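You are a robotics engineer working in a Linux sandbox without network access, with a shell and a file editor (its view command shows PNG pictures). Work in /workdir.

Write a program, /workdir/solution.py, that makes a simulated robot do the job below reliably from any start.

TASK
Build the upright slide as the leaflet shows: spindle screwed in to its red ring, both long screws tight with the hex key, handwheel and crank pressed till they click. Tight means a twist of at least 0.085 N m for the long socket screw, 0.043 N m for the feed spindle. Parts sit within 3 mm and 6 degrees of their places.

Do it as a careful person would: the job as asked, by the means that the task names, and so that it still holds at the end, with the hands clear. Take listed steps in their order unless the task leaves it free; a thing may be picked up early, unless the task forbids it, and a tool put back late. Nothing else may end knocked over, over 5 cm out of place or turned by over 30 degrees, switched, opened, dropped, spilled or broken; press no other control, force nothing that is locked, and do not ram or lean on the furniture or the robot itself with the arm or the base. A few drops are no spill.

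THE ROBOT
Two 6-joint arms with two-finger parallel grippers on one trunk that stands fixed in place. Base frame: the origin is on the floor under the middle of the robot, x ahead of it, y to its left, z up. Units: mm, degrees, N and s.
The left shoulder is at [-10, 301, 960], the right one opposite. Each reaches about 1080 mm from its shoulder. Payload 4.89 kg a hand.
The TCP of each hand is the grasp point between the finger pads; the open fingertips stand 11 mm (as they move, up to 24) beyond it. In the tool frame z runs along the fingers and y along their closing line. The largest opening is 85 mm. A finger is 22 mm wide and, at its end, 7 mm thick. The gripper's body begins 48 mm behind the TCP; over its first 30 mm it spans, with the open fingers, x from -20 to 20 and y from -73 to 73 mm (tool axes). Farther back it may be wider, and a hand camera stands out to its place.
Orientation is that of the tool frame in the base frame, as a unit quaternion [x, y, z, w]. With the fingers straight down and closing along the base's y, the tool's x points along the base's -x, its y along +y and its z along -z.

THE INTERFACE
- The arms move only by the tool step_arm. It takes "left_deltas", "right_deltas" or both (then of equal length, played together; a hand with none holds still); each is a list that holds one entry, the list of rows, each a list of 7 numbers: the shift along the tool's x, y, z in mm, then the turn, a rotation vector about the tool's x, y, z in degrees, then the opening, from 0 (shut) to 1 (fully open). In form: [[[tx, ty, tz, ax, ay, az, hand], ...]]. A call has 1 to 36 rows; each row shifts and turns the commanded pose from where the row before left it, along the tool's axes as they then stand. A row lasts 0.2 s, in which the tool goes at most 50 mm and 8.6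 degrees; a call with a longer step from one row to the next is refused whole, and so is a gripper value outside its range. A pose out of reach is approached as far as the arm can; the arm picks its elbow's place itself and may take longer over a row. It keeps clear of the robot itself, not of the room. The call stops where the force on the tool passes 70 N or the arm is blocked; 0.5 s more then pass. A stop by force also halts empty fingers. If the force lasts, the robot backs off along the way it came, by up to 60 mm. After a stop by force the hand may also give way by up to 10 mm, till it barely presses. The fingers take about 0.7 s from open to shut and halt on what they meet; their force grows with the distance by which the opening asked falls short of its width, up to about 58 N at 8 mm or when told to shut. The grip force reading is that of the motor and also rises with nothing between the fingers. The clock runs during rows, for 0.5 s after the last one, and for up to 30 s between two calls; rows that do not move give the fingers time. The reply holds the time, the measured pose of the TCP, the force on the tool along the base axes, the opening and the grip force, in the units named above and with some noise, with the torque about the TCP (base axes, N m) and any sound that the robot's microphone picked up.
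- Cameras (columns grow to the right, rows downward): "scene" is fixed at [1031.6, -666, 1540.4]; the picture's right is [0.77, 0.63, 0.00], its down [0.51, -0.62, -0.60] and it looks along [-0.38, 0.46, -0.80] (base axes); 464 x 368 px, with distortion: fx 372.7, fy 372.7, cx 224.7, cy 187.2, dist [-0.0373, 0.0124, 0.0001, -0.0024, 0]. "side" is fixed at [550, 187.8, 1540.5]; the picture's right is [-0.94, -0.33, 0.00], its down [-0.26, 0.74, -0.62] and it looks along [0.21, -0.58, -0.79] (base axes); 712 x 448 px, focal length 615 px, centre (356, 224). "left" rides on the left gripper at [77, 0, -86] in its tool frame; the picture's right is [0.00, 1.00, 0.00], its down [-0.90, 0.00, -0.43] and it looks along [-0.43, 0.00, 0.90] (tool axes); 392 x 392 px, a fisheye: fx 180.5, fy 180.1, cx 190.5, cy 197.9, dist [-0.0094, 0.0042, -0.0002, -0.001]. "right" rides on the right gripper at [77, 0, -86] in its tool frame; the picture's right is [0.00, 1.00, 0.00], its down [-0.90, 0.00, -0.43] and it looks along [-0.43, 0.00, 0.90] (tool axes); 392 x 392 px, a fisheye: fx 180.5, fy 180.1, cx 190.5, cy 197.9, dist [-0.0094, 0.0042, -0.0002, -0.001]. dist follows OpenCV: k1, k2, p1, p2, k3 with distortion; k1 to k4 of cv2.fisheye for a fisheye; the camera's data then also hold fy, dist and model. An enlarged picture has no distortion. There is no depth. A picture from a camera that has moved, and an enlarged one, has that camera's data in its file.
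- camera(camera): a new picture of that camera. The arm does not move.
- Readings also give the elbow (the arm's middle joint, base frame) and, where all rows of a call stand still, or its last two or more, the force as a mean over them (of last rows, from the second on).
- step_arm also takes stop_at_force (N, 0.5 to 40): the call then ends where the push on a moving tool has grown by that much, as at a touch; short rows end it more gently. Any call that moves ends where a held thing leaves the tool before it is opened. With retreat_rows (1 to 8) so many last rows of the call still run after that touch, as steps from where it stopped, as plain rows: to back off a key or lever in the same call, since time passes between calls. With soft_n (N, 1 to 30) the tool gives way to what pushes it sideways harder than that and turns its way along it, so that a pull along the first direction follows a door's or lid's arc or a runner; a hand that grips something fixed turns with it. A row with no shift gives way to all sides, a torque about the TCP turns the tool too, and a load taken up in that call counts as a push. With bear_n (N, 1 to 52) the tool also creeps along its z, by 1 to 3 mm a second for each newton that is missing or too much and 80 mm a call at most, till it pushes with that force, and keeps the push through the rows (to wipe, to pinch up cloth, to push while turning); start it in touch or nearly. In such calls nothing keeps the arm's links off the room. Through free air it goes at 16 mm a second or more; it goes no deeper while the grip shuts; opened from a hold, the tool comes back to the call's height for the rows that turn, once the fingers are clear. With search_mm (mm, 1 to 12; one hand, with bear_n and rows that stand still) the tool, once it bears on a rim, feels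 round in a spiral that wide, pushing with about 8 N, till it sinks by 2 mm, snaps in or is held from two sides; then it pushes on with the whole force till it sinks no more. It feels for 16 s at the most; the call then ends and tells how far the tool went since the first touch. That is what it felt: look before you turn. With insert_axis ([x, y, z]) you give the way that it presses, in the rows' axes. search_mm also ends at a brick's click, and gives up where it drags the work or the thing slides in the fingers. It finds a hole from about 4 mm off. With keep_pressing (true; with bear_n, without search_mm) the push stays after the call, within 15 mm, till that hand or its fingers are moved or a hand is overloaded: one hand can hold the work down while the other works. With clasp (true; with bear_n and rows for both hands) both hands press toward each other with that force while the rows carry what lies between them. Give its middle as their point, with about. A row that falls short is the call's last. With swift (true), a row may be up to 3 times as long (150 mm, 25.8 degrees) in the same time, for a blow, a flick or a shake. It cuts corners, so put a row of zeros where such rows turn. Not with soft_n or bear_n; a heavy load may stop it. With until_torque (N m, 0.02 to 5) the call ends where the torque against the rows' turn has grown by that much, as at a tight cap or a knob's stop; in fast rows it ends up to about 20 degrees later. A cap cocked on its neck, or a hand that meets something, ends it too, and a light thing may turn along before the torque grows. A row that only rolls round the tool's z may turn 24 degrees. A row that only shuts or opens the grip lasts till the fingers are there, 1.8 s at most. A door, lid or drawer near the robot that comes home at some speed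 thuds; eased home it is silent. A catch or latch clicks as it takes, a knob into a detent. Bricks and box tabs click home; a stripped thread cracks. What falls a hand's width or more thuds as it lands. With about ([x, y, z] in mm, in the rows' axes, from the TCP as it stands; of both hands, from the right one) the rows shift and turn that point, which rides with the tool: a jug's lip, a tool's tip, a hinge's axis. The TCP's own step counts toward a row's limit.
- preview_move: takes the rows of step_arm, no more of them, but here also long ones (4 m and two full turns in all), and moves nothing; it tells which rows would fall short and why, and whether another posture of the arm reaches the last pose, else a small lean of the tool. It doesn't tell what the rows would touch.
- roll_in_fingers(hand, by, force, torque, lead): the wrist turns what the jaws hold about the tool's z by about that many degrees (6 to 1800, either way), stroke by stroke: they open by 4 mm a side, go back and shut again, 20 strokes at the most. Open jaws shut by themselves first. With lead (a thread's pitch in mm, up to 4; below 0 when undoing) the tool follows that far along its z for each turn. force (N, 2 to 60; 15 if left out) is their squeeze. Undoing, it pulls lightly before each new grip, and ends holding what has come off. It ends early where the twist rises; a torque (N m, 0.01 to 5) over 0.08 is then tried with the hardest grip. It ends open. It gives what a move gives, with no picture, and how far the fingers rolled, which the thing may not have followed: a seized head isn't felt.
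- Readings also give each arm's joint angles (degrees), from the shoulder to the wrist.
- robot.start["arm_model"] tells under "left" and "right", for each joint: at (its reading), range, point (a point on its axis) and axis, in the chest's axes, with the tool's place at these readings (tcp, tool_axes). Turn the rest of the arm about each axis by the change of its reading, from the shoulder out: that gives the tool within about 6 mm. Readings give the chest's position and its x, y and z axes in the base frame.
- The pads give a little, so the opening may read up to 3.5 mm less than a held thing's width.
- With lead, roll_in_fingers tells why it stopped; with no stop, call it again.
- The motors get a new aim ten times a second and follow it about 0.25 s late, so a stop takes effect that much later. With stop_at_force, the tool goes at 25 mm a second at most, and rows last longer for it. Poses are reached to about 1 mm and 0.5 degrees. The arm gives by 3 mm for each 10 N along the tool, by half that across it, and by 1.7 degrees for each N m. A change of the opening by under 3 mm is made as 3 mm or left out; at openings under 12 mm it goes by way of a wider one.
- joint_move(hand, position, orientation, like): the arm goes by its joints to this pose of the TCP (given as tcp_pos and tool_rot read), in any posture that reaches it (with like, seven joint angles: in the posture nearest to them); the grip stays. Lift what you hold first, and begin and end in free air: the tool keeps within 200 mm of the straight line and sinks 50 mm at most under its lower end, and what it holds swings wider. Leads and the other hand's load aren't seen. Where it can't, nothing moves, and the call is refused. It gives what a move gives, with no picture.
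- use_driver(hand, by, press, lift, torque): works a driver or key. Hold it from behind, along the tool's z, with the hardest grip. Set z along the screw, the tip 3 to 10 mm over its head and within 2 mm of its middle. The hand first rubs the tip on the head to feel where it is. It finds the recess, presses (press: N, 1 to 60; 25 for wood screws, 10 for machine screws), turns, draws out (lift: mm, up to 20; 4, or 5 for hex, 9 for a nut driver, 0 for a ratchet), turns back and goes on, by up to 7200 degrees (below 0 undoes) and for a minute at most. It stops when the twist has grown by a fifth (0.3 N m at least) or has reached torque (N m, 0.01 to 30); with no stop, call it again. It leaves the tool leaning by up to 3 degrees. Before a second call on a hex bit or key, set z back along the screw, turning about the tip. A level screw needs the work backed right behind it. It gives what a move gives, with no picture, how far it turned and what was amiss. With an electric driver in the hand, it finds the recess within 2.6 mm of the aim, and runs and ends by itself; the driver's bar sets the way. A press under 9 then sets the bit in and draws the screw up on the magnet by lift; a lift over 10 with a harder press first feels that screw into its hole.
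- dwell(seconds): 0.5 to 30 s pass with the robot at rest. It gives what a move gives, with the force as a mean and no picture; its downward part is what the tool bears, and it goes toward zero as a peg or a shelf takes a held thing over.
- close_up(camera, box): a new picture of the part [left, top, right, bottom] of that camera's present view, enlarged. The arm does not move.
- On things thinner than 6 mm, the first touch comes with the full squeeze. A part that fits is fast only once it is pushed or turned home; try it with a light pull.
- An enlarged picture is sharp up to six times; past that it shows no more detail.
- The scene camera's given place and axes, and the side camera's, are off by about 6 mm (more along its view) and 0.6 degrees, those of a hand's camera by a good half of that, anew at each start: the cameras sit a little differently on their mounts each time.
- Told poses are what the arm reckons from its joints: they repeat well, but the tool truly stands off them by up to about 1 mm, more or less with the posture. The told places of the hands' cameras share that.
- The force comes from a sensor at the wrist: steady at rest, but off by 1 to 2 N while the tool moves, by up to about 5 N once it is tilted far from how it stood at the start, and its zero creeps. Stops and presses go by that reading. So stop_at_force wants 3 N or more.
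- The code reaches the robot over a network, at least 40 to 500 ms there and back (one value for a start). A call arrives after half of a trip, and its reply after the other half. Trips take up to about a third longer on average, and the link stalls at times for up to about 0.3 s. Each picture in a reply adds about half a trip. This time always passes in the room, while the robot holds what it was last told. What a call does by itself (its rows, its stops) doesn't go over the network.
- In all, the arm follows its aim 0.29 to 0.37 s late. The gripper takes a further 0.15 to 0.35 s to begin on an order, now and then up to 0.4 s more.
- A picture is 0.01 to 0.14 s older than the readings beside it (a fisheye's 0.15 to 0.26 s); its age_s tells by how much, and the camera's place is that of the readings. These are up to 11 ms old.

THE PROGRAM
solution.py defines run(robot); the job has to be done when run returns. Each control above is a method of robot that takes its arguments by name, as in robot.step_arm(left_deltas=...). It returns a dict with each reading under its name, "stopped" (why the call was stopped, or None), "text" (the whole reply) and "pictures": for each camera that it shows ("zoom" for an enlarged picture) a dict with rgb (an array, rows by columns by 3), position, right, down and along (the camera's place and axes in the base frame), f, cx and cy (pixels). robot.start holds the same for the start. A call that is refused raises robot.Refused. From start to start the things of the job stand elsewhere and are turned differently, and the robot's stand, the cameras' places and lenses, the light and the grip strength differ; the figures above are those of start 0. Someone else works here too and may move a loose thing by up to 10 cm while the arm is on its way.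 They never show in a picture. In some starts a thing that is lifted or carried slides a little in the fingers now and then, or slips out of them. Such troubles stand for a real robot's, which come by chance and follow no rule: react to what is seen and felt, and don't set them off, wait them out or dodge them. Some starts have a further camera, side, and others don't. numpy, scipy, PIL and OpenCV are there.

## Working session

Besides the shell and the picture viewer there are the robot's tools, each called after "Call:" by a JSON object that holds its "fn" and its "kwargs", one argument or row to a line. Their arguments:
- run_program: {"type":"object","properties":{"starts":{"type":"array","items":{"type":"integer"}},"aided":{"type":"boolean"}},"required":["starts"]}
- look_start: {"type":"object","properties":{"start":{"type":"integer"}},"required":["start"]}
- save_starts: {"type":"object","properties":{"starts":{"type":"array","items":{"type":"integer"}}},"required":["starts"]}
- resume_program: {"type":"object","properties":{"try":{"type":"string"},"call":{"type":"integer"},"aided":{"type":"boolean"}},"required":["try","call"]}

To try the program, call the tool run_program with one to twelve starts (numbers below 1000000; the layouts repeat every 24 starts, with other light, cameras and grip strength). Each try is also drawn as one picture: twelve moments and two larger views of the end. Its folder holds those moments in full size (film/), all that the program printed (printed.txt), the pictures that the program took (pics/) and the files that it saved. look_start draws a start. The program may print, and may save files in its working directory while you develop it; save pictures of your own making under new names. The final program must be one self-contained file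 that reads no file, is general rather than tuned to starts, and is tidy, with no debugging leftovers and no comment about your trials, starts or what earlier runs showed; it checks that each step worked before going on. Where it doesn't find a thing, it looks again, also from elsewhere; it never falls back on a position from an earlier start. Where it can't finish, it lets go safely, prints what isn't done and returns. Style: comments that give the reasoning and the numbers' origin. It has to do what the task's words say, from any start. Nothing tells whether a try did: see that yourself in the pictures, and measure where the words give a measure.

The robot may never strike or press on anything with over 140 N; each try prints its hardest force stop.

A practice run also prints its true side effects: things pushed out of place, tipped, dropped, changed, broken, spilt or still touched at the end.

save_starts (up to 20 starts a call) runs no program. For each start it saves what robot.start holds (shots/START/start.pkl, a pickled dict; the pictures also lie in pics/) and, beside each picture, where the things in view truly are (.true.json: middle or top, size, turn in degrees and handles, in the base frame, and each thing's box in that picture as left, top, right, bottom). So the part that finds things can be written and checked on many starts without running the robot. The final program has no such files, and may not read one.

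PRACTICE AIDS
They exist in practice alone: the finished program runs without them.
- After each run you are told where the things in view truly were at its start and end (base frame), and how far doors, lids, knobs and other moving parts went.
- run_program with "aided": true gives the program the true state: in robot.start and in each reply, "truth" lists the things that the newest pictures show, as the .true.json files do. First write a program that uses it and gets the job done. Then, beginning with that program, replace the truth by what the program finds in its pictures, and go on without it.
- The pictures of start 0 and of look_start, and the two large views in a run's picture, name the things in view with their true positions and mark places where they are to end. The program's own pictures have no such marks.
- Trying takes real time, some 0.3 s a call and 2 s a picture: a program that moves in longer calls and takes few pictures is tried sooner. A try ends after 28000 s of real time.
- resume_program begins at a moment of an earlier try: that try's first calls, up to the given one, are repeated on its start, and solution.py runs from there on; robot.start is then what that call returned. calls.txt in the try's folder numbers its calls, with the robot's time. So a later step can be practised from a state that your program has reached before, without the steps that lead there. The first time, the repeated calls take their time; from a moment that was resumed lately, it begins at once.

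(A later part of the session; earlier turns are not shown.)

```bash
cd /workdir; cat p1_shapes.py
```

```text
"""Builds the upright slide of the leaflet with one arm and its hand camera.

The program finds the bench by its bolted racks, calibrates the hand camera on the columns
that stand there and surveys the loose parts.  Each part is then measured from straight above,
picked up, measured again in the fingers, and lowered onto its freshly measured seat until it
is felt to rest at the right height.

Units are mm, degrees and N.  Poses are 4x4 matrices, in the base frame unless said otherwise.
"""
import contextlib
import copy
import functools
import itertools
from collections import namedtuple

import cv2
import numpy as np
from scipy import ndimage
from scipy.optimize import least_squares
from scipy.spatial.transform import Rotation


class Setback(Exception):
    """A step did not work out; it may be tried again."""


class Unreachable(Setback):
    """The arm has no place from which to look at something."""


class Dropped(Setback):
    """A part has left the fingers."""

    def __init__(self, part):
        super().__init__(f"the {part.name} left the fingers")
        self.part = part


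# ------------------------------------------------------------------------------------ poses

X, Y, Z = np.eye(3)


def shift(vector):
    pose = np.eye(4)
    pose[:3, 3] = vector
    return pose


def turn(axis, degrees, pivot=(0, 0, 0)):
    pose = np.eye(4)
    pose[:3, :3] = cv2.Rodrigues(np.radians(degrees) * np.asarray(axis, float))[0]
    pose[:3, 3] = pivot - pose[:3, :3] @ pivot
    return pose


def upright(position, yaw=0.0):
    return shift(position) @ turn(Z, yaw)


def tool_pose(position, yaw, lean=0.0):
    """Fingers down and closing across `yaw`; a lean tips them toward that direction."""
    return upright(position, yaw) @ turn(Y, 180 - lean)


def moved_to(pose, position):
    return shift(position - pose[:3, 3]) @ pose


def carry(pose, points):
    return np.asarray(points, float) @ pose[:3, :3].T + pose[:3, 3]


def inverse(pose):
    return np.linalg.inv(pose)


def length(vectors):
    return np.linalg.norm(vectors, axis=-1)


def heading(vector):
    return np.degrees(np.arctan2(vector[1], vector[0]))


def wrapped(degrees):
    return (degrees + 180) % 360 - 180


def rotation_between(start, end):
    """The rotation vector from one pose to another, in the first one's axes."""
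    return Rotation.from_matrix(start[:3, :3].T @ end[:3, :3]).as_rotvec(degrees=True)


# ----------------------------------------------------------------------------------- shapes

class Shape:
    """Boxes and turned bodies, for distances, and their edges, for matching with pictures."""

    def __init__(self):
        self.middles, self.halves, self.is_round = [], [], []
        self.low, self.high = np.full(3, np.inf), np.full(3, -np.inf)
        self.circles, self.lines, self.barrels = [], [], []
        self.fillets = []

    def solid(self, xs, ys, zs, is_round=False):
        low, high = np.sort(np.array([xs, ys, zs], float)).T
        self.low, self.high = np.minimum(self.low, low), np.maximum(self.high, high)
        self.middles.append((low + high) / 2)
        self.halves.append((high - low) / 2)
        self.is_round.append(is_round)
        return self

    def box(self, xs, ys, zs, chamfer=0.0):
        """A block with its edges; the chamfer runs round its top."""
        def outline(inset, z):
            return [np.array([xs[i] + inset * (1 - 2 * i), ys[j] + inset * (1 - 2 * j), z])
                    for i, j in ((0, 0), (1, 0), (1, 1), (0, 1))]
        loops = [outline(0, zs[0]), outline(0, zs[1] - chamfer)]
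        self.lines += zip(*loops)
        for loop in loops + [outline(chamfer, zs[1])] * (chamfer > 0):
            self.lines += zip(loop, loop[1:] + loop[:1])
        return self.solid(xs, ys, zs)

    def rounded(self, xs, ys, zs, radius):
        """A block with rounded edges, which show only where they are part of its outline."""
        sides = np.array([xs, ys, zs], float)
        for along in range(3):
            for signs in itertools.product((-1, 1), repeat=2):
                outward = np.insert(signs, along, 0)
                middle = sides.mean(1) + outward * (np.ptp(sides, axis=1) / 2 - radius)
                half = np.eye(3)[along] * (np.ptp(sides[along]) / 2 - radius)
                self.fillets.append((middle - half, middle + half, radius, outward))
        return self.solid(*sides + np.array([0.3, -0.3]) * radius)

    def turned(self, *profile):
        """A body of revolution about z from its (radius, height) profile, bottom to top."""
        self.circles += [(np.array([0.0, 0.0, z]), radius, 0) for radius, z in profile]
        for (r0, z0), (r1, z1) in zip(profile, profile[1:]):
            radius = min(r0, r1)
            if z1 > z0:
                self.solid((-radius, radius), (-radius, radius), (z0, z1), is_round=True)
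                self.barrels += [(radius, z0, z1)] * (r0 == r1)
        return self

    def holes(self, xs, z, bore, mouth=None):
        """Holes along the x axis; where the mouth is chamfered, the bore begins that much deeper."""
        circles = [(bore, 0)] if mouth is None else [(bore, mouth - bore), (mouth, 0)]
        self.circles += [(np.array([x, 0.0, z]), *circle) for x in xs for circle in circles]
        return self

    @property
    def is_rod(self):
        return np.argmax(self.high - self.low) == 2

    def distance(self, points):
        """The signed distance of points, given in the shape's frame, from its surface."""
        halves, is_round = np.array(self.halves), np.array(self.is_round)
        offset = abs(points[..., None, :] - np.array(self.middles))
        beyond = offset - halves
        radial = np.hypot(offset[..., 0], offset[..., 1]) - halves[:, 0]
        beyond[..., 0] = np.where(is_round, radial, beyond[..., 0])
        beyond[..., 1] = np.where(is_round, -np.inf, beyond[..., 1])
        return (length(np.maximum(beyond, 0)) + np.minimum(beyond.max(-1), 0)).min(-1)

    def surface(self, spacing):
        """Points spread over the outside of every solid."""
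        points = []
        for middle, half, is_round in zip(self.middles, self.halves, self.is_round):
            axes = [np.linspace(-1, 1, int(np.ceil(2 * h / spacing)) + 1) for h in half]
            grid = np.stack(np.meshgrid(*axes), -1).reshape(-1, 3)
            grid = grid[abs(grid).max(1) == 1]
            if is_round:
                grid[:, :2] /= np.maximum(1, length(grid[:, :2]))[:, None]
            points.append(middle + grid * half)
        return np.vstack(points)

    def edges(self, eye, spacing):
        """Points on all edges and on the outlines seen from `eye`, with their tangents."""
        lines, points, tangents = list(self.lines), [], []
        for radius, z0, z1 in self.barrels:
            if length(eye[:2]) > radius:
                for side in (-1, 1):
                    angle = np.arctan2(eye[1], eye[0]) + side * np.arccos(radius / length(eye[:2]))
                    base = radius * np.array([np.cos(angle), np.sin(angle), 0])
                    lines.append((base + z0 * Z, base + z1 * Z))
        for start, end, radius, outward in self.fillets:
            normal = np.cross(end - start, eye - start)
            normal *= np.sign(normal @ outward) / length(normal)
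            if (normal * outward >= 0).all():
                lines.append((start + radius * normal, end + radius * normal))
        for start, end in lines:
            count = max(1, int(length(end - start) / spacing))
            points.append(start + np.outer((np.arange(count) + 0.5) / count, end - start))
            tangents.append(np.tile((end - start) / length(end - start), (count, 1)))
        for middle, radius, depth in self.circles:
            middle = middle + depth * (eye - middle) * [1, 1, 0] / max(eye[2] - middle[2], 20)  # as it is seen
            # Small circles get more than their share of points: they mark where parts mate.
            count = 4 * max(8, int(np.pi * radius / spacing / 2))
            angles = np.arange(count) * 2 * np.pi / count
            outward = np.outer(np.cos(angles), X) + np.outer(np.sin(angles), Y)
            points.append(middle + radius * outward)
            tangents.append(np.cross(Z, outward))
        return np.vstack(points), np.vstack(tangents)


class Thing:
    """A shape at a pose, and the hole that it stands in, if any."""

    def __init__(self, shape, pose, name="", hole=None):
        self.shape, self.pose, self.name, self.hole = shape, pose, name, hole

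    @property
    def position(self):
        return self.pose[:3, 3]

    @property
    def middle(self):
        return carry(self.pose, (self.shape.low + self.shape.high) / 2)

    def corners(self):
        return carry(self.pose, list(itertools.product(*zip(self.shape.low, self.shape.high))))

    def distance(self, points, within=np.inf):
        """Signed distances; those of `within` and more are not worked out."""
        local = carry(inverse(self.pose), points)
        near = ((local > self.shape.low - within) & (local < self.shape.high + within)).all(-1)
        result = np.full(near.shape, float(within))
        if near.any():
            result[near] = self.shape.distance(local[near])
        return result


def suppose(thing, question, **changes):
    """The answer to a question if the thing had another pose or shape."""
    was = {name: getattr(thing, name) for name in changes}
    vars(thing).update(changes)
    try:
        return question()
    finally:
        vars(thing).update(was)


def in_sight(points, eye, things):
    """Which points are not hidden from the eye by any of the things."""
    rays = eye - points
    # Fine steps near the point catch its own part; later ones are finer than a finger is thick.
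    steps = np.concatenate([[0.7, 1.5, 2.5, 4], np.arange(6, length(rays).min() - 30, 4)])
    samples = points[:, None] + (rays / length(rays)[:, None])[:, None] * steps[:, None]
    seen = np.ones(len(points), bool)
    low, high = samples.min((0, 1)), samples.max((0, 1))
    for thing in things:
        corners = thing.corners()
        if (corners.max(0) > low).all() and (corners.min(0) < high).all():
            seen[seen] = (thing.distance(samples[seen], within=1) > -0.1).all(1)
    return seen


def face(*rims, bore=()):
    """Circles about the origin: the rims at the end of a rod and the mouth of a hole."""
    outer = max(*rims, *bore, 0)
    shape = Shape().solid((-outer, outer), (-outer, outer), (-0.1, 0), is_round=True)
    for circles in [*zip(rims), *[bore] * bool(bore)]:
        shape.holes([0], 0, *circles)
    return shape


# The parts, as measured in enlarged pictures.  Each stands on its origin as it does in the
# finished slide, with x along the line of the columns and the table's slots toward -y.
COLUMN_OFFSET = 24.0
CRANK_OFFSET = 19.0
BOTH_COLUMNS = (-COLUMN_OFFSET, COLUMN_OFFSET)
SHAPES = {
    "foot": Shape().box((-58, 58), (-38, 38), (0, 22), 0.9).holes(BOTH_COLUMNS, 22, 7.1, 8.15),
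    "column": Shape().turned((6.5, 0), (7, 0.5), (7, 99.5), (6.5, 100)).holes([0], 100, 3.2, 4.1),
    "buffer ring": Shape().turned((12, 0), (12, 7.8)).holes([0], 8, 7.2, 8.4),
    "table": Shape().box((-38, 38), (-21, 13), (0, 35.8)).holes(BOTH_COLUMNS, 36, 7.15)
                    .turned((9, 36), (9, 41.5), (8.5, 42)).holes([0], 42, 4.35, 5.7),
    "spindle": Shape().turned((4.2, 0), (5, 0.8), (5, 37.5), (9, 37.5), (9, 43.3), (5, 43.5),
                              (5, 75.3), (4, 75.5), (4, 84.1), (3.05, 85)),
    "thrust ring": Shape().turned((10, 0), (10, 6.6), (9.6, 7)).holes([0], 7, 5.1, 6.25),
    "head plate": Shape().box((-38, 38), (-16, 16), (0, 16), 0.8).holes([0], 16, 5.1, 5.9)
                         .holes(BOTH_COLUMNS, 16, 3.3, 4),
    "screw": Shape().turned((2.4, 0), (3, 0.6), (3, 118), (5, 118), (5, 123.5), (4.5, 124))
                    .holes([0], 124, 2.8),
    "key": Shape().turned((2.7, 0), (2.7, 70), (7.7, 70), (7.7, 91))
                  .rounded((-34, 34), (-8, 8), (90, 106), 4),
    "collar": Shape().turned((13, 0), (13, 11.8)).holes([0], 12, 5.1, 5.7),
    "handwheel": Shape().turned((12, 0), (27, 6), (27, 15), (26, 16)).holes([0], 16, 4.05, 4.55)
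                        .holes([CRANK_OFFSET], 16, 3.15),
    "crank": Shape().turned((2.4, 0), (3, 0.6), (3, 8), (6.4, 8), (6.4, 34.2), (4.7, 36)),
}
# Faces to aim by.
FOOT_HOLE, PLATE_HOLE, CRANK_HOLE = face(bore=(7.1, 8.15)), face(bore=(3.3, 4)), face(3.15)
COLUMN_TOP, NUT_MOUTH = face(6.5, 7, bore=(3.2, 4.1)), face(8.5, 9, bore=(4.35, 5.7))
SCREW_HEAD, COLLAR_TOP = face(2.8, 4.5, 5), face(13, bore=(5.1, 5.7))
SPINDLE_TOP = face(3.05, 4).holes([0], -9.6, 5)
ROUND_PARTS = ("column", "buffer ring", "spindle", "thrust ring", "screw", "collar", "handwheel", "crank")
# The ways in which a part that need not stay upright can lie, as a tilt and a roll about its own
# axis.  All but the first come only of a fall.
LYING = {"table": [(0, 0), (90, 90), (90, -90)], "head plate": [(0, 0), (90, 90)], "key": [(90, 90)],
         "column": [(90, 0)], "spindle": [(90, 0)], "screw": [(89, 0)], "crank": [(90, 0)]}


def rests(kind):
    """The poses in which a part can lie on z = 0, about the origin."""
    shape = SHAPES[kind]
    poses = [turn(Y, tilt) @ turn(Z, roll) for tilt, roll in LYING.get(kind, [(0, 0)])]
    return [shift([*-Thing(shape, pose).middle[:2], -carry(pose, shape.surface(2))[:, 2].min()]) @ pose
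            for pose in poses]
```

```bash
cd /workdir; cat p4_hand.py
```

```text
# ------------------------------------------------------------------------------------- arms

# Link sizes, worked out from robot.start["arm_model"]: the wrist's offset from the plane of the
# arm, upper arm, forearm, the link between the wrist's bends, and from there to the TCP.
WRIST_OFFSET, UPPER_ARM, FOREARM, WRIST_LINK, TOOL_LENGTH = 134, 425, 392, 100, 242
LONGEST_SPAN = UPPER_ARM + FOREARM - 2.5
ROLL_LIMIT = 168  # the last joint stops at 175 degrees
FULL_OPENING = 85
NOMINAL_MOUNT = shift([76.6, 0, -85.5]) @ turn(Y, -25.45) @ turn(Z, 90)  # the camera in the tool
# Hand yaw and lean, distance, and the view's tilt and bearing; yaws count from the arm's direction.
CALIBRATION_VIEWS = ((0, 0, 170, 0, 0), (0, 0, 260, 0, 0), (0, 0, 190, 22, 180), (0, 0, 190, 22, 90),
                     (0, -35, 170, 28, 0), (0, 15, 170, 35, 180), (100, 0, 170, 0, 0), (-100, 0, 170, 0, 0))
ROUTE_MARGIN = 14  # fast moves stray a few mm from their line
SLIDE = 8  # with that margin, enough for a part that slides as far as the pads let it
ARM_MARGIN = 12  # where the arm stops; in passing, half of it will do
CRUISING_HEIGHT = 50  # the table, the tallest loose part, is 42 high


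def tip_reach(opening):
    """How far the fingertips stand beyond the TCP; they swing back as they open."""
    return np.interp(opening, [0, 12, 25, 42, 64, 85], [22.9, 23.2, 22.7, 21.2, 16.7, 9.7])


@functools.lru_cache(None)
def gripper(opening):
    """The hand's shape in the tool frame, as pictures of it show, and points on its surface."""
    shape, inner, tip = Shape(), opening / 2, tip_reach(opening)
    # Each finger's outer flank runs from its tip over a knuckle to a knee beside the palm.
    knee, knee_y = -61 - 0.28 * opening, 62 + opening / 12
    flank = [knee, tip - 51, tip - 18, tip - 6], [knee_y, inner + 32, inner + 13, inner + 7]
    levels = [*(tip - np.array([0, 6, 14, 22, 30, 38, 46, 55, 64, 74])), -97]
    for side in (-1, 1):
        for bottom, top in zip(levels, levels[1:]):
            outer, half_x = np.interp([top, bottom], *flank).max(), 11 + 3 * (top < tip - 23)
            shape.solid((-half_x, half_x), (side * inner, side * outer), (top, bottom))
        shape.solid((-20, 20), (side * inner, side * (inner + 14)), (-70, tip - 37))  # inner link
    shape.solid((-20, 20), (-42, 42), (-104, -55))  # palm
    shape.solid((-39, 39), (-39, 39), (-170, -100), is_round=True)  # motor
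    shape.solid((-55, -30), (-20, 20), (-122, -86))  # junction box
    # The camera and its bracket take up room, but can't block the camera's own view.
    camera = Shape().solid((62, 97), (-16, 16), (-118, -84)).solid((30, 62), (-16, 16), (-135, -110))
    points = np.vstack([shape.surface(7.5), camera.surface(9)])
    # Points where two solids meet lie inside the whole.
    inside = np.all([shape.distance(points + 0.5 * side * axis) < 0.1 for axis in (X, Y, Z) for side in (-1, 1)], 0)
    return shape, np.unique(points[~inside].round(1), axis=0)


def between(start, end, long_way=False, step=15.0, step_angle=5.0):
    """Poses from one to another: the hand's lean and its spin about the upright change evenly."""
    def split(pose):
        normal = np.cross(-Z, pose[:3, 2])
        lean = normal / (length(normal) + 1e-12) * np.arctan2(length(normal), -pose[2, 2])
        return lean, heading(-Rotation.from_rotvec(-lean).apply(pose[:3, 0]))
    (lean0, yaw0), (lean1, yaw1) = split(start), split(end)
    spin = wrapped(yaw1 - yaw0)
    spin -= 360 * np.sign(spin) * long_way
    way, angle = end[:3, 3] - start[:3, 3], abs(spin) + np.degrees(length(lean1 - lean0))
    count = int(max(length(way) / step, angle / step_angle)) + 1
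    poses = []
    for share in np.arange(1, count + 1) / count:
        pose = tool_pose(start[:3, 3] + share * way, yaw0 + share * spin)
        pose[:3, :3] = cv2.Rodrigues(lean0 + share * (lean1 - lean0))[0] @ pose[:3, :3]
        poses.append(pose)
    return poses


def least_gap(spots, obstacles, enough, radii=0.0):
    """The least gap, up to `enough`, from points or balls to the obstacles."""
    (things, lows, highs), reach = obstacles, np.max(radii) + enough
    near = np.flatnonzero(((spots.max(0) + reach > lows) & (spots.min(0) - reach < highs)).all(1))
    return min([enough, *[(things[i].distance(spots, reach) - radii).min() for i in near]])


def around(point, field):
    return point + field / 2 * np.array([X, -X, Y, -Y, (X + Y) / 1.5, (X - Y) / 1.5, (Y - X) / 1.5, -(X + Y) / 1.5])


class Hand:
    """One arm with its gripper and camera."""

    def __init__(self, robot, name, bench):
        self.robot, self.name, self.bench = robot, name, bench
        self.side = 1 if name == "left" else -1
        start = self.reply = robot.start
        self.shoulder = np.add(start["arm_model"][name]["point"][0], start["chest position"])
        self.lens = start["pictures"][name]
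        self.mount = NOMINAL_MOUNT
        self.opening = FULL_OPENING  # as last asked for
        self.held, self.hold = None, None  # the part in the fingers and its pose in the tool frame
        self.held_width = None
        self.is_askew = False  # whether the held part sits in some way that can't be measured
        self.rough_hold = None  # as at the grasp; measuring starts from here, so errors don't add up
        self.sounds = []
        self.other = None

    # Readings

    def reading(self, key):
        return self.reply[f"{self.name}_{key}"]

    @property
    def pose(self):
        pose = shift(self.reading("tcp_pos"))
        pose[:3, :3] = Rotation.from_quat(self.reading("tool_rot")).as_matrix()
        return pose

    @property
    def width(self):
        return self.reading("gripper_width")

    # Reach and room

    def posture(self, pose):
        """The last joint's angle and balls (x, y, z, radius) that cover the arm; None out of reach."""
        axis = pose[:3, 2]
        wrist = pose[:3, 3] - TOOL_LENGTH * axis - self.shoulder
        if length(wrist[:2]) < 2 * WRIST_OFFSET:
            return None
        bearing = np.radians(heading(wrist)) + self.side * np.arcsin(WRIST_OFFSET / length(wrist[:2]))
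        outward = np.array([np.cos(bearing), np.sin(bearing), 0])
        leftward = np.array([-outward[1], outward[0], 0])
        link = np.cross(axis, leftward)
        if length(link) < 0.5:  # the wrist would be near its singular posture
            return None
        link /= length(link)
        bend, inward = wrist - WRIST_LINK * link, -self.side * leftward
        span = np.hypot(bend @ outward, bend[2])
        roll = np.degrees(np.arctan2(-link @ pose[:3, 1], -link @ pose[:3, 0]))
        if not 200 < span < LONGEST_SPAN or abs(roll) > ROLL_LIMIT:
            return None
        rise = np.arctan2(bend[2], bend @ outward) + np.arccos(
            (UPPER_ARM ** 2 + span ** 2 - FOREARM ** 2) / (2 * UPPER_ARM * span))
        elbow = UPPER_ARM * (np.cos(rise) * outward + np.sin(rise) * Z)
        hub = bend - WRIST_OFFSET * inward
        limbs = ((138 * inward, elbow + 138 * inward, 60, 9), (elbow + 150 * inward, elbow, 62, 4),
                 (elbow, hub, 56, 14), (hub, bend, 44, 5),
                 (bend - 20 * link, wrist, 44, 4), (wrist - 20 * axis, wrist + 90 * axis, 42, 4))
        return roll, np.vstack([np.c_[np.linspace(a, b, count) + self.shoulder, np.full(count, radius)]
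                                for a, b, radius, count in limbs])

    def obstacles(self, ignore=()):
        """All that this arm must not touch, the other arm included, each with its bounding box."""
        things = [thing for thing in self.bench.things if thing is not self.held and thing not in ignore]
        other, posture = Shape(), self.other.posture(self.other.pose)
        for *middle, radius in posture[1] if posture else ():
            other.solid(*[(value - radius, value + radius) for value in middle], is_round=True)
        things.append(Thing(Shape().solid((-100, 100), (-75, 75), (-170, 25)), self.other.pose))
        things += [Thing(other, np.eye(4))] * bool(posture)
        corners = np.array([thing.corners() for thing in things])
        return things, corners.min(1), corners.max(1)

    def arm_gap(self, pose, obstacles, enough=ARM_MARGIN):
        """The least gap, up to `enough`, from the arm's links to anything."""
        posture = self.posture(pose)
        if posture is None:
            return -np.inf
        return least_gap(posture[1][:, :3], obstacles, enough, posture[1][:, 3])

    def clearance(self, pose, obstacles, opening=None, load=None, enough=ROUTE_MARGIN, margin=ARM_MARGIN):
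        """The least gap, up to `enough`, from the hand and its load (tool frame points) to anything.

        Where the arm's links don't keep their margin, there is none at all.
        """
        if self.arm_gap(pose, obstacles, margin + 1) < margin:
            return -np.inf
        points = gripper(round(self.width if opening is None else opening))[1]
        return least_gap(carry(pose, points if load is None else np.vstack([points, load])), obstacles, enough)

    def load(self):
        """Points on the held part, in the tool frame, as it is and as it would be after a slide."""
        if self.held is None:
            return None
        points = carry(self.hold, self.held.shape.surface(8))
        return np.vstack([points, points - SLIDE * self.pose[2, :3]])

    def raised(self, pose, height):
        """The pose at this height or above, drawn toward the shoulder if the arm's reach needs it."""
        inward = (self.shoulder - pose[:3, 3]) * [1, 1, 0]
        for pull in range(0, 200, 8):
            corner = shift(max(0, height - pose[2, 3]) * Z + pull * inward / length(inward)) @ pose
            if self.posture(corner):
                break
        return corner

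    def route(self, goal):
        """The lowest clear way as legs of (end, whether it spins the long way, least gap), or None."""
        start, obstacles, load = self.pose, self.obstacles(), self.load()
        margin = np.clip(self.arm_gap(start, obstacles) - 2, -20, ARM_MARGIN / 2)
        ends = [(pose[:3, 3], max(self.clearance(pose, obstacles, load=load, margin=margin), -5))
                for pose in (start, goal)]
        if ends[1][1] < 1:
            return None

        def leg(begin, end, long_way):
            poses, least = between(begin, end, long_way), np.inf
            postures = [self.posture(pose) for pose in poses]
            if None in postures or abs(np.diff([roll for roll, _ in postures])).max(initial=0) > 40:
                return None
            for pose in poses:
                # Straight over the ends a narrow gap will do; it has to open up away from them.
                wanted = [min(gap - 1, 2) + 0.4 * length((pose[:3, 3] - spot)[:2]) for spot, gap in ends]
                gap = self.clearance(pose, obstacles, load=load, margin=margin)
                if gap < min(ROUTE_MARGIN - 1, *wanted):
                    return None
                least = min(least, gap)
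            return end, long_way, least

        def over(pose, height):
            # Loose parts may have been moved, so all but short ways pass over the tallest of them.
            points = np.vstack([gripper(round(self.width))[1], *[load] * (load is not None)])
            lacking = self.bench.height + CRUISING_HEIGHT - carry(pose, points)[:, 2].min()
            is_far = length((goal - start)[:2, 3]) > 25
            return self.raised(pose, max(height, pose[2, 3] + lacking * is_far))

        def ways():
            heights = np.arange(min(start[2, 3], goal[2, 3], 1090), 1100, 25)
            yield from ([over(start, height), over(goal, height)] for height in heights)
            # Far out, the arm can rise only by drawing in, and may first have to swing clear.
            for height, swing in itertools.product(heights[::-2], (8, -8)):
                aside = turn(Z, swing, self.shoulder) @ over(start, 0)
                yield [over(start, 0), aside, over(aside, height), over(goal, height)]
            bearing = heading(start[:3, 3] + goal[:3, 3] - 2 * self.shoulder)
            hub = upright(self.shoulder, bearing) @ tool_pose([560, 0, 110], 0)
            yield from ([over(start, height), hub, over(goal, height)] for height in (940, 1000, 1060))

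        for corners in ways():
            legs = []
            for begin, end in zip([start, *corners], [*corners, goal]):
                if not np.allclose(begin, end) and None not in legs:
                    legs.append(leg(begin, end, False) or leg(begin, end, True))
            if None not in legs:
                return legs
        return None

    # Moving

    def call(self, control, **arguments):
        try:
            self.reply = getattr(self.robot, control)(**arguments)
        except self.robot.Refused as refusal:
            raise Setback(f"{control} was refused: {refusal}") from None
        self.sounds += [line for line in self.reply["text"].splitlines() if line.startswith("heard")]
        if self.held is not None:
            self.held.pose = self.pose @ self.hold
            if self.width < self.held_width / 2:
                part, self.held = self.held, None
                raise Dropped(part)
            if abs(self.width - self.held_width) > 2.5 and not self.is_askew:
                self.is_askew = True
                raise Setback(f"the {self.held.name} has turned in the fingers")
        return self.reply["stopped"]

    def play(self, rows, **options):
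        """Runs rows of six numbers; returns why they were stopped, if they were."""
        rows = [[*map(float, row), self.opening / FULL_OPENING] for row in rows]
        for first in range(0, len(rows), 36):
            stopped = self.call("step_arm", **{f"{self.name}_deltas": [rows[first:first + 36]]}, **options)
            if stopped:
                return stopped
        return None

    def follow(self, poses, rest=0, **options):
        """Rows are reckoned from where the tool is read to be, so no error adds up between moves."""
        poses = [self.pose, *poses]
        rows = [np.r_[(inverse(a) @ b)[:3, 3], rotation_between(a, b)] for a, b in zip(poses, poses[1:])]
        return self.play(rows + [np.zeros(6)] * rest, **options)

    def line(self, goal, step=40.0, long_way=False, **options):
        return self.follow(between(self.pose, goal, long_way, step, 8.3), **options)

    def rise(self, distance, step=20.0, **options):
        """Straight up, as far as the arm reaches."""
        poses = [pose for pose in between(self.pose, shift(distance * Z) @ self.pose, step=2) if self.posture(pose)]
        if poses:
            self.line(poses[-1], step, **options)

    def back_off(self):
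        """Draws the open fingers off what they held: back along them, or else straight up."""
        goal = self.pose @ shift(-28 * Z)
        if self.posture(goal):
            self.line(goal, step=10)
        else:
            self.rise(28, step=10)

    def lower(self, distance, force, step=3.0, **options):
        """Straight down until something pushes back; True if it did."""
        return bool(self.line(shift(-distance * Z) @ self.pose, step, stop_at_force=force, **options))

    def travel(self, goal):
        """Goes to a pose by a clear way, slowly where that is narrow, and comes to rest."""
        legs = self.route(goal)
        if legs is None:
            raise Setback("no clear way for the arm")
        for end, long_way, gap in legs:
            stopped = self.line(end, 40 if gap > 9 else 14, long_way, rest=3 * (end is legs[-1][0]))
            if stopped:
                raise Setback(f"a move was {stopped}")

    def settle(self, goal, point=(0, 0, 0), within=0.35):
        """Works off the joints' play until a point of the tool frame stands where the goal has it.

        Each try ends going down, so that going on downward does not shift the play again.
        Turning back takes the play along, about 0.6 mm, so small misses are made up only in part.
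        """
        for tries in range(4):
            miss = carry(goal, point) - carry(self.pose, point)
            askew = length(rotation_between(self.pose, goal))
            if length(miss[:2]) < within and abs(miss[2]) < 1.5 and askew < 0.6:
                return
            share = 0.4 if tries and length(miss) < 1.2 else 1
            aim = goal if askew > 0.5 else shift(share * miss) @ self.pose
            above = [shift(height * Z) @ aim for height in (5, 2.5, 0)]
            self.follow(between(self.pose, above[0]) + above, rest=1)

    def roll(self, degrees, rest=0, **options):
        """Turns the hand about its own axis, in the longest rows that are allowed for it."""
        count = int(abs(degrees) / 24) + 1
        return self.play([[0, 0, 0, 0, 0, degrees / count]] * count + [np.zeros(6)] * rest, **options)

    def pause(self):
        self.play([np.zeros(6)] * 5)

    def set_fingers(self, opening):
        self.opening = opening
        self.play([np.zeros(6)] * 2)

    # Looking

    def snap(self, points):
        """An enlarged picture that takes in these points."""
        pixels = project(self.lens, self.pose @ self.mount, points)
        size = self.lens["rgb"].shape[0]
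        # A sixth of the view is as sharp as it gets; boxes much over 160 px come back distorted.
        box = int(np.clip(np.ptp(pixels, axis=0).max(), size / 6 + 1, 160))
        left, top = np.clip((pixels.min(0) + pixels.max(0) - box) / 2, 0, size - box).astype(int).tolist()
        data = self.robot.close_up(camera=self.name, box=[left, top, left + box, top + box])["pictures"]["zoom"]
        # The picture's axes have one more decimal than the tool's reading, so they give its turn.
        tool = moved_to(camera_pose(data) @ inverse(NOMINAL_MOUNT), self.pose[:3, 3])
        blockers = [Thing(gripper(max(0, round(self.width - 3)))[0], tool)] + [self.held] * bool(self.held)
        return Picture(data, tool @ self.mount, tool, blockers)

    def look(self, point, field, *arguments, **options):
        """Goes to a view of a spot and takes an enlarged picture that is `field` wide there."""
        pose = self.view(point, field, *arguments, **options)
        if pose is None:
            raise Unreachable("no place from which to look")
        self.travel(pose)
        return self.snap(around(point, field))

    def view(self, point, field, distance=160.0, like=None, bearing=None, tilts=(0, 8, 16, 24, 32, 40)):
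        """The tool's pose for seeing a spot from as nearly straight above as the arm allows, or None.

        From there a place doesn't depend on heights, and with the hand turned as it will be
        to work there (`like`), the errors of the arm and the camera's mount largely cancel.
        The view tilts toward the shoulder if it must, or toward `bearing` if that is given.
        """
        like = self.pose if like is None else like
        bearing = heading(self.shoulder - point) if bearing is None else bearing
        turns = [like] + [tool_pose(point, yaw, lean) for lean in (0, -20, 20, -40, 40) for yaw in range(0, 360, 20)]
        options = []
        for tilt, extra, hand in itertools.product(tilts, (0, 30, 60, 100), turns):
            ray = -(upright((0, 0, 0), bearing) @ turn(Y, tilt))[:3, 2]
            camera = hand[:3, :3] @ self.mount[:3]
            if ray @ camera[:, 2] > np.cos(np.radians(38)):
                cost = 6 * tilts.index(tilt) ** 1.3 + extra / 10 + length(rotation_between(like, hand)) / 12
                options.append((cost + 2 * (hand is not like), moved_to(hand, point - (distance + extra) * ray - camera[:, 3])))
        spots = point + min(0.25 * field, 30) * np.array([0 * X, X, -X, Y, -Y])
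        obstacles, load = self.obstacles(), self.load()

        def is_good(pose):
            own = [Thing(gripper(round(self.width))[0], pose)]
            own += [Thing(self.held.shape, pose @ self.hold)] if self.held else []
            return (self.posture(pose) and in_sight(spots, carry(pose, self.mount[:3, 3]), own).all()
                    and self.clearance(pose, obstacles, load=load) >= ROUTE_MARGIN - 2)

        good = filter(is_good, (pose for _, pose in sorted(options, key=lambda option: option[0])))
        return next((pose for pose in itertools.islice(good, 8) if self.route(pose) is not None), None)

    def measure_hold(self, is_at_seat=False):
        """Measures how the held part sits in the fingers; False if the picture doesn't show it well."""
        part = self.held
        points = carry(part.pose, part.shape.surface(8))
        picture = self.snap(part.middle + 1.25 * (np.vstack([points, points - 6 * Z]) - part.middle))
        # At its seat, a rod's tip is hidden or may be taken for the rim of the hole.
        is_tip_seen = not (is_at_seat and part.shape.is_rod)
        part.pose = picture.tool @ (self.rough_hold if is_tip_seen else self.hold)
        found = match_held(picture, part, GRIPS[part.name].spot, is_tip_seen)
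        if found.quality > 0.5:
            self.hold = inverse(picture.tool) @ found.pose
        part.pose = self.pose @ self.hold
        return found.quality > 0.5

    def sight(self, anchors):
        """Views of the two column tops from all sides, as (picture, which column, pixel).

        Turning the hand shows where the camera sits across it; leaning it shows how far along.
        """
        middle, sightings = anchors.mean(0), []
        outward = heading(middle - self.shoulder)
        for yaw, lean, distance, tilt, bearing in CALIBRATION_VIEWS:
            try:
                picture = self.look(middle, 80, distance, tool_pose(middle, outward + yaw, lean),
                                    outward + bearing, (tilt,))
            except Unreachable:
                continue
            for i, anchor in enumerate(anchors):
                found = match(picture, Thing(COLUMN_TOP, shift(anchor)), flat_play(anchor, 12))
                if found.quality > 0.65:
                    sightings.append((picture, i, picture.project(found.pose[:3, 3])))
        if len(sightings) < 1.2 * len(CALIBRATION_VIEWS):
            raise Setback("too few views of the columns to calibrate the camera")
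        return sightings

    def calibrate(self, sightings, anchors, height_error):
        """Finds the camera's true mount and returns the places of the sighted column tops."""
        def unpack(values):
            mount = NOMINAL_MOUNT @ shift(values[:3]) @ turn(values[3:6], 1)
            return mount, anchors + np.c_[values[7:].reshape(2, 2), [values[6]] * 2]

        def misses(values):
            mount, places = unpack(values)
            seen = [(project(picture.lens, picture.tool @ mount, places[i]) - pixel)
                    * length(places[i] - picture.eye) / picture.lens["f"] for picture, i, pixel in sightings]
            # A sighting is good to 0.2 mm; the mount is said to be off by some 4 mm and 0.4 degrees.
            return np.r_[np.ravel(seen) / 0.2, values[:7] / [4, 4, 6, 0.4, 0.4, 0.4, height_error]]

        solution = least_squares(misses, np.zeros(11), loss="soft_l1")
        if np.median(abs(solution.fun)) > 1.5:
            raise Setback("the views of the columns disagree")
        self.mount, places = unpack(solution.x)
        return places

    def touch(self, point):
        """Rests the shut fingertips on a point; returns how much higher than that they stopped."""
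        self.set_fingers(0)
        poses = [tool_pose(point + (tip_reach(0) + 12) * Z, yaw) for yaw in range(0, 360, 30)]
        obstacles = self.obstacles()
        pose = max(poses, key=lambda pose: self.clearance(pose, obstacles, enough=8)
                   - length(rotation_between(self.pose, pose)) / 100)
        self.travel(pose)
        self.settle(pose, within=0.5)
        if not self.lower(19, force=5, step=1.2):
            self.rise(19)
            raise Setback("nothing is felt where a part should be")
        return self.pose[2, 3] - tip_reach(0) - point[2]

    def draw_in(self):
        """Pulls the hand a stretch toward its shoulder, which is safe before the room is known."""
        inward = (self.shoulder - self.pose[:3, 3]) * [1, 1, 0]
        if length(inward) > 450:
            self.line(shift(90 * inward / length(inward) + 20 * Z) @ self.pose, rest=3)

    def park(self):
        """Folds the arm in, as far out of the other's way as the room allows."""
        for bearing in range(15, -75, -15):
            pose = turn(Z, self.side * bearing, self.shoulder) @ tool_pose(self.shoulder + [390, 0, 130], 0)
            if self.clearance(pose, self.obstacles(), enough=50) >= 50 and self.route(pose) is not None:
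                return self.travel(pose)
```

```bash
cd /workdir; sed -n 1,400p p6_job.py
```

```text
# ------------------------------------------------------------------------------------ finding

class Lookout:
    """Keeps what is known of the bench up to date."""

    def __init__(self, robot):
        self.robot, self.bench = robot, Bench()
        self.hands = [Hand(robot, name, self.bench) for name in ("left", "right")]
        self.hands[0].other, self.hands[1].other = self.hands[::-1]
        self.hand = None  # the one that works
        self.built = []  # the foot and what has been fitted
        self.lost = []  # the parts whose places aren't known
        self.pictures = []  # of surveys that did not find them all
        self.setbacks = 0  # in all
        self.tries = 0  # that have failed at the present step

    def named(self, kind):
        return [part for part in self.bench.parts if part.name == kind]

    @property
    def foot(self):
        return self.named("foot")[0]

    @property
    def key(self):
        return self.named("key")[0]

    def find_bench(self):
        """Finds the racks, picks the nearer arm for the work and calibrates its camera."""
        pictures, bench = self.robot.start["pictures"], self.bench
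        if self.setbacks:
            for hand in self.hands:
                hand.draw_in()
            pictures = {name: self.robot.camera(camera=name)["pictures"][name] for name in pictures}
        score, frame = rack_guesses([Picture(data) for data in pictures.values()])[0]
        if score < 0.15:
            raise Setback("the racks are not to be seen")
        bench.set_frame(frame)
        middle = carry(frame, [*(MAT_LOW + MAT_HIGH) / 2, 0])
        hand = self.hand = min(self.hands, key=lambda hand: length(hand.shoulder - middle))
        hand.other.park()
        hand.set_fingers(0)
        picture = hand.look(Thing(RACKS, frame).middle, 230, 270)

        def fit_racks(frame, plays):
            found = match(picture, Thing(RACKS, frame), plays)
            if found.quality < 0.5:
                raise Setback("the racks are not where they seemed to be")
            bench.set_frame(found.pose)

        def column_tops():
            return np.array([column.position + column.shape.high * Z for column in self.named("column")])

        fit_racks(frame, flat_play(Thing(RACKS, frame).middle, 30, 6) + [Play(Z, 8)])
        sightings = hand.sight(column_tops())
        tops = hand.calibrate(sightings, column_tops(), height_error=10)
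        # Pictures give the height to 2 mm only, which is too coarse for the flat parts.
        tops += hand.touch(tops[0]) * Z
        hand.rise(15)
        tops = hand.calibrate(sightings, tops, height_error=0.1)
        picture.pose = picture.tool @ hand.mount
        fit_racks(shift((tops - column_tops()).mean(0)) @ bench.frame, flat_play(tops.mean(0), 1, 2))
        self.lost = [Thing(SHAPES[kind], None, kind) for kind in LOOSE_PARTS]

    def overview(self):
        """Pictures that cover the mat; after a setback they are taken from other places."""
        self.bench.unsurveyed = True
        if self.hand.held is None:
            self.hand.set_fingers(0)
        aside = 40 * upright((0, 0, 0), 140 * self.setbacks)[:3, 0] * (self.setbacks > 0)
        pictures = []
        # The fingers hide a corner of each picture, so the views overlap by half.
        for row, y in enumerate((90, -60, -210, -360)):
            for x in (-20, 95, 210)[::(-1) ** row]:
                with contextlib.suppress(Unreachable):
                    pictures.append(self.hand.look(carry(self.bench.frame, aside + [x, y, 0]), 290, 320))
        return pictures

    def survey(self):
        """Looks over the mat for the parts whose places aren't known, the large ones first."""
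        self.pictures = self.pictures[-12:] + self.overview()
        for part in sorted(self.lost, key=lambda part: -np.prod(part.shape.high - part.shape.low)):
            ways = rests(part.name) if self.setbacks else rests(part.name)[:1]
            pose = self.bench.recognise(self.pictures, part.name, ways)
            if pose is not None:
                part.pose, part.hole = pose, None
            if pose is not None or part.hole:  # what is not on the mat may be in its hole after all
                self.lost.remove(part)
                self.bench.parts.append(part)
        if self.lost:
            missing = ", ".join(part.name for part in self.lost)
            # It may have been taken for another part, so the next survey starts afresh.
            for part in self.loose():
                self.lose(part)
            raise Setback(f"not found: {missing}")
        self.bench.unsurveyed, self.pictures = False, []

    def loose(self):
        """The parts that lie on the mat."""
        return [part for part in self.bench.parts
                if part not in self.built and part is not self.hand.held and not part.hole]

    def lose(self, part):
        self.bench.parts.remove(part)
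        self.lost.append(part)

    def find_again(self, picture, part):
        """The pose of a part that lies on the mat near where it was, or None."""
        found = match_lying(picture, part, 10, 8)
        if found.quality < 0.9:
            found = max(found, match_lying(picture, part, 30, 15), key=lambda found: found.quality)
        # A block that has been pushed along itself still has three quarters of its edges in
        # line.  Only once it has been searched for in vain is a low quality put down to the light.
        return found.pose if found.quality > (0.8 if self.tries < 2 else 0.6) else None

    def inspect(self, part):
        """Measures a part that is not yet fitted from straight above."""
        top = part.middle + (part.corners()[:, 2].max() - part.middle[2]) * Z
        field = 2 * length(part.corners()[:, :2] - top[:2]).max() + 20
        picture = self.hand.look(top, field, max(160, 1.45 * field)).behind(self.bench.known)
        if part.hole:
            pivot = carry(part.pose, part.hole.depth / 2 * Z)
            plays = [Play(Z, 12, pivot)] * (part.name == "key")
            found = match(picture, part, plays + [Play(axis, 3.5, pivot) for axis in (X, Y)])
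            pose = found.pose if found.quality > 0.6 else None
        else:
            pose = self.find_again(picture, part)
        if pose is None:
            self.lose(part)
            raise Setback(f"the {part.name} is not where it was")
        part.pose = pose
        if part.name == "handwheel":
            hole = shift([CRANK_OFFSET, 0, part.shape.high[2]])
            spin = max(range(0, 360, 3),
                       key=lambda spin: edge_fit(picture, Thing(CRANK_HOLE, part.pose @ turn(Z, spin) @ hole)))
            part.pose = part.pose @ turn(Z, spin)
            part.pose = match(picture, part, [Play(Z, 3, part.position)]).pose

    def look_at_foot(self, like=None):
        return self.hand.look(self.foot.position + 22 * Z, 170, 250, like)

    def track_foot(self, like=None):
        """Measures the foot afresh and moves all that is built with it."""
        foot = self.foot
        pose = self.find_again(self.look_at_foot(like).behind(self.bench.parts), foot)
        motion = (self.search_foot() if pose is None else pose) @ inverse(foot.pose)
        for part in self.built:
            part.pose = motion @ part.pose

    def search_foot(self):
        """The pose of a foot that has been pushed aside, which is taken to turn it but little."""
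        pictures, was = self.overview(), self.foot.pose
        pose = self.bench.recognise(pictures, "foot", rests("foot"), instead_of=self.built)
        self.bench.unsurveyed = False
        if pose is None:
            raise Setback("the foot is not to be found")
        return pose if pose[:3, 0] @ was[:3, 0] > 0 else pose @ turn(Z, 180)

    def aim(self, marks, like):
        """The motion that takes these faces from where they should be to where they are seen."""
        expected = np.array([mark.position for mark in marks])
        middle = expected.mean(0)
        picture = self.hand.look(middle, 45 + length(expected[-1] - expected[0]), 140, like).behind(self.built)
        found = [match(picture, mark, flat_play(mark.position, 4.5)) for mark in marks]
        if min(mark.quality for mark in found) < 0.5:
            raise Setback("the seat is not to be seen")
        seen = np.array([mark.pose[:3, 3] for mark in found])
        spin = wrapped(heading(seen[-1] - seen[0]) - heading(expected[-1] - expected[0]))
        return shift(seen.mean(0) - middle) @ turn(Z, spin, middle)


# ----------------------------------------------------------------------------------- handling

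NUDGES = [0 * X] + [0.8 * upright((0, 0, 0), angle)[:3, 0] for angle in (0, 120, 240, 60, 180, 300)]
HEIGHT_SLACK = 2.0  # felt heights repeat to 0.7 mm, and the arm is off by up to 1 mm
ANY_LEAN = (0, 15, -15, 25, -25, 35, -35, 45, -45, 55, -55)
TIPPING_LEANS = (20, -20, 35, -35, 45, -45)  # a part that lies is stood up by a quarter turn of the hand


class Handler(Lookout):
    """Picks parts up and puts them down."""

    def __init__(self, robot):
        super().__init__(robot)
        self.bad_grasps = []  # the tool's poses at grasps that have just gone wrong
        self.origin = None  # the pose and hole from which the held part was taken

    def plans(self, part, places, lift):
        """The grasps with which a part can be taken up and fitted at one of the places."""
        leans = (0, 10, -10) if part.pose[2, 2] > 0.9 else TIPPING_LEANS
        verdicts = {}
        for grasp in grasps(self.hand, part, leans, GRIPS[part.name].ways[:1]):
            # Grasps that differ only by a round part's own spin fare alike at the places.
            kind = (grasp.hold[:3, 2:] if len(places) > 2 else grasp.hold[:3]).round(1) + 0.0
            if kind.tobytes() not in verdicts:
                verdicts[kind.tobytes()] = best_placing(self.hand, part, grasp.hold, grasp.width, places, lift)
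            if verdicts[kind.tobytes()] is not None:
                yield grasp

    def is_usable(self, grasp):
        """Whether there is a way to a grasp and it is unlike those that have gone wrong."""
        return (all(length(rotation_between(grasp.pose, pose)) > 15 for pose in self.bad_grasps[-2:])
                and self.hand.route(self.approach(grasp)) is not None)

    def approach(self, grasp):
        return self.hand.raised(shift(HOVER * Z) @ grasp.pose, grasp.pose[2, 3] + HOVER + 15)

    def fetch(self, part, places, lift):
        """Takes up a part such that it can be fitted at one of the places from `lift` above."""
        for _ in range(4):
            self.inspect(part)
            grasp = next(filter(self.is_usable, itertools.islice(self.plans(part, places, lift), 10)), None)
            if grasp is not None:
                return self.pick(part, grasp)
            if part.hole:
                break
            self.relocate(part, lambda: any(self.plans(part, places, lift)))
        self.bad_grasps.clear()
        raise Setback(f"no way to take hold of the {part.name}")

    def pick(self, part, grasp):
        hand, hole = self.hand, part.hole
        hand.travel(self.approach(grasp))
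        hand.set_fingers(grasp.opening)
        hand.settle(shift(HOVER * Z) @ grasp.pose, within=0.5)
        self.bad_grasps.append(grasp.pose)
        if hand.lower(hand.pose[2, 3] - grasp.pose[2, 3], force=6, step=2.5):
            short = hand.pose[2, 3] - grasp.pose[2, 3]
            hand.rise(1 if short < 2 else HOVER)
            if short >= 2:
                raise Setback(f"the fingers met something above the {part.name}")
        hand.set_fingers(0)
        if not -4 < hand.width - grasp.width < 2.5:
            hand.set_fingers(grasp.opening)
            hand.rise(HOVER)
            raise Setback(f"the fingers did not close on the {part.name}")
        self.bad_grasps.clear()
        self.origin = part.pose, hole
        # Closing has centred the part between the pads.
        hold = inverse(hand.pose) @ part.pose
        hand.held, hand.held_width, hand.is_askew, part.hole = part, hand.width, False, None
        hand.hold = hand.rough_hold = shift(-(hold - grasp.hold)[1, 3] * Y) @ hold
        lift = hole.depth + 10 if hole else 18
        if hole and not hand.posture(shift(lift * Z) @ hand.pose):
            hand.line(self.tipping(hole) @ hand.pose)
        hand.rise(lift, step=8)

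    def tipping(self, hole):
        """The lean toward the shoulder that a hole in the rack allows; it adds 8 mm to the reach."""
        inward = (self.hand.shoulder - hole.pose[:3, 3]) * [1, 1, 0]
        return turn(np.cross(Z, inward / length(inward)), 1.5, carry(hole.pose, hole.depth / 2 * Z))

    def free_places(self, part):
        """Poses on the mat and well in reach, the right way up; near and roomy ones come first."""
        hand, bench = self.hand, self.bench
        spots = carry(bench.frame, [[x, y, 0] for x in range(-40, 250, 25) for y in range(-440, 140, 25)])
        reach = length((spots - hand.shoulder)[:, :2])
        room = bench.room(spots, [part]) - np.sort(part.shape.high - part.shape.low)[1] / 2
        fixed = hand.obstacles(ignore=bench.parts)
        arm_room = [hand.arm_gap(tool_pose(spot + 30 * Z, 0), fixed, 30) for spot in spots]
        usable = (reach > 520) & (reach < 840) & (room > 12) & (np.array(arm_room) > ARM_MARGIN + 8)
        cost = length(spots - part.middle) - 6 * np.minimum(room, 60) + 2 * np.maximum(reach - 760, 0)
        rest = rests(part.name)[0]
        yaw = heading(part.pose[:3, :3] @ rest[0, :3])
        return [upright(spot, yaw + spin) @ rest for spot in spots[usable][np.argsort(cost[usable])][:60]
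                for spin in sorted(range(-150, 181, 30), key=abs)]

    def any_grasps(self, part):
        """Grasps that will do for moving a part; the hand leans and the arm comes as close as need be."""
        is_toppled = part.pose[2, 2] < rests(part.name)[0][2, 2] - 0.5
        for margin, way in itertools.product((ARM_MARGIN, ARM_MARGIN / 2), GRIPS[part.name].ways):
            yield from itertools.islice(grasps(self.hand, part, TIPPING_LEANS if is_toppled else ANY_LEAN,
                                               [way], margin), 6)

    def find_move(self, part, suits, places=None):
        """A grasp and a place with which a loose part can be moved to where it `suits`, or None."""
        options = list(itertools.islice(filter(self.is_usable, self.any_grasps(part)), 6))
        for place in (places or self.free_places(part)) * bool(options):
            if self.bench.gap(part, place) > 10:
                grasp = next((grasp for grasp in options if best_placing(
                    self.hand, part, grasp.hold, grasp.width, [place], HOVER) is not None), None)
                if grasp is not None and suppose(part, suits, pose=place):
                    return grasp, place
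        return None

    def move(self, part, suits):
        """Moves a loose part that has just been inspected to where it `suits`; False if it can't."""
        found = self.find_move(part, suits)
        if found:
            self.pick(part, found[0])
            self.set_down([found[1]])
        return bool(found)

    def relocate(self, part, suits):
        """Moves a loose part to where it `suits`, or else moves what stands in the way of that."""
        if self.move(part, suits):
            return
        for other in sorted([self.key, *self.loose()], key=lambda other: length(other.middle - part.middle)):
            # The key goes back to its rack afterward, so the new place has to suit with it there.
            wanted = functools.partial(suppose, other, suits, pose=other.pose) if other.hole else suits
            found = other is not part and suppose(other, functools.partial(self.find_move, part, wanted),
                                                  pose=shift(-500 * Z) @ other.pose)
            if not found:
                continue
            is_free = functools.partial(self.find_move, part, wanted, [found[1]])
            if other.hole:
                self.stand(other, [(hole, [spin]) for hole in self.key_holes(part) for spin in (90, -90, 0)
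                                   if suppose(other, is_free, pose=hole.pose @ turn(Z, spin))])
                self.inspect(part)
                self.move(part, wanted)
                return self.return_key()
            self.inspect(other)
            if self.move(other, is_free):
                return
        self.bad_grasps.clear()
        raise Setback(f"the {part.name} is out of reach")

    def key_holes(self, part):
        """Where the key can stand while a part is moved: in its rack or in the loose head plate."""
        holes = [self.key.hole, *self.bench.free_holes("screw")]
        for plate in self.named("head plate"):
            if plate in self.loose() and plate is not part:
                holes += [Hole(plate.pose @ shift(x * X), plate.shape.high[2], PLATE_HOLE) for x in BOTH_COLUMNS]
        return holes

    def placing(self, places, lift):
        hand = self.hand
        place = best_placing(hand, hand.held, hand.hold, hand.width, places, lift)
        if place is None:
            raise Setback(f"no room to put the {hand.held.name} in place")
        return place

    def check_hold(self):
        """Measures the held part; against another background if it doesn't stand out, or after a setback."""
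        hand = self.hand
        for spin in (0, 50, -100)[self.tries % 2:]:
            if spin:
                hand.travel(hand.raised(turn(Z, spin, hand.pose[:3, 3]) @ hand.pose, hand.pose[2, 3] + 20))
            if hand.measure_hold():
                return
        hand.is_askew = True
        raise Setback(f"the {hand.held.name} is not to be made out in the fingers")

    def hover(self, place, entry):
        """Brings the held part over a place, and measures it there: it may have slid on the way."""
        hand = self.hand
        for _ in range(3):
            before = hand.hold
            poses = [shift((entry + gap) * Z) @ place @ inverse(before) for gap in (18, 12)]
            hand.travel(next(filter(hand.posture, poses), poses[-1]))
            if not hand.measure_hold(is_at_seat=True):
                self.check_hold()
            elif length((hand.hold - before)[:3, 3]) < 2:
                return
        raise Setback(f"the {hand.held.name} does not stay put in the fingers")

    def descend(self, goal):
        """Lowers the held part toward a pose until it is felt.

        Over a long way the arm drifts by enough to lean the loose slide, so that is taken in
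        stages, each of which brings the gripped spot back into line.
        """
        hand, part = self.hand, self.hand.held
        spot, aside = GRIPS[part.name].spot, 0 * X
        distance = part.position[2] - goal[2, 3]
        stages = int(distance / 30) + 1
        for _ in range(stages):
            if hand.line(shift(aside - distance / stages * Z) @ hand.pose, 1.6, stop_at_force=8, soft_n=3):
                return
            aside = (carry(goal, spot) - carry(part.pose, spot)) * [1, 1, 0]

    def lower_onto(self, place, entry, is_rest=True):
        """Lowers the held part to a place that it starts to enter `entry` higher.

        The hand is sent well below a place where the part should come to rest, so that it is
        felt there.  If it is held up on the way, it is lifted a little and tried slightly aside.
        """
        hand, part = self.hand, self.hand.held
        if part.shape.is_rod:
            self.check_hold()  # while its tip is still clear of the seat
        self.hover(place, entry)
        height, slack = entry + 1, min(3, 0.7 * entry)
        for nudge in NUDGES:
            hand.settle(shift(nudge + (height + 2) * Z) @ place @ inverse(hand.hold), hand.hold[:3, 3])
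            self.descend(shift(nudge - 9 * is_rest * Z) @ place)
            if part.position[2] - place[2, 3] >= slack:
                hand.measure_hold(is_at_seat=True)  # it may have slid, or been turned by a touch on the rim
            height = part.position[2] - place[2, 3]
            if abs(height) < slack:
                return
            if height < 0:
                break
        if part.name in ("spindle", "screw") and height < 10:
            # A thread catches at the first touch, and would bring the whole slide along.
            hand.line(turn(Z, 100, part.position) @ hand.pose)
        hand.rise(entry + 18 - height, step=5)
        raise Setback(f"the {part.name} does not go home")
```

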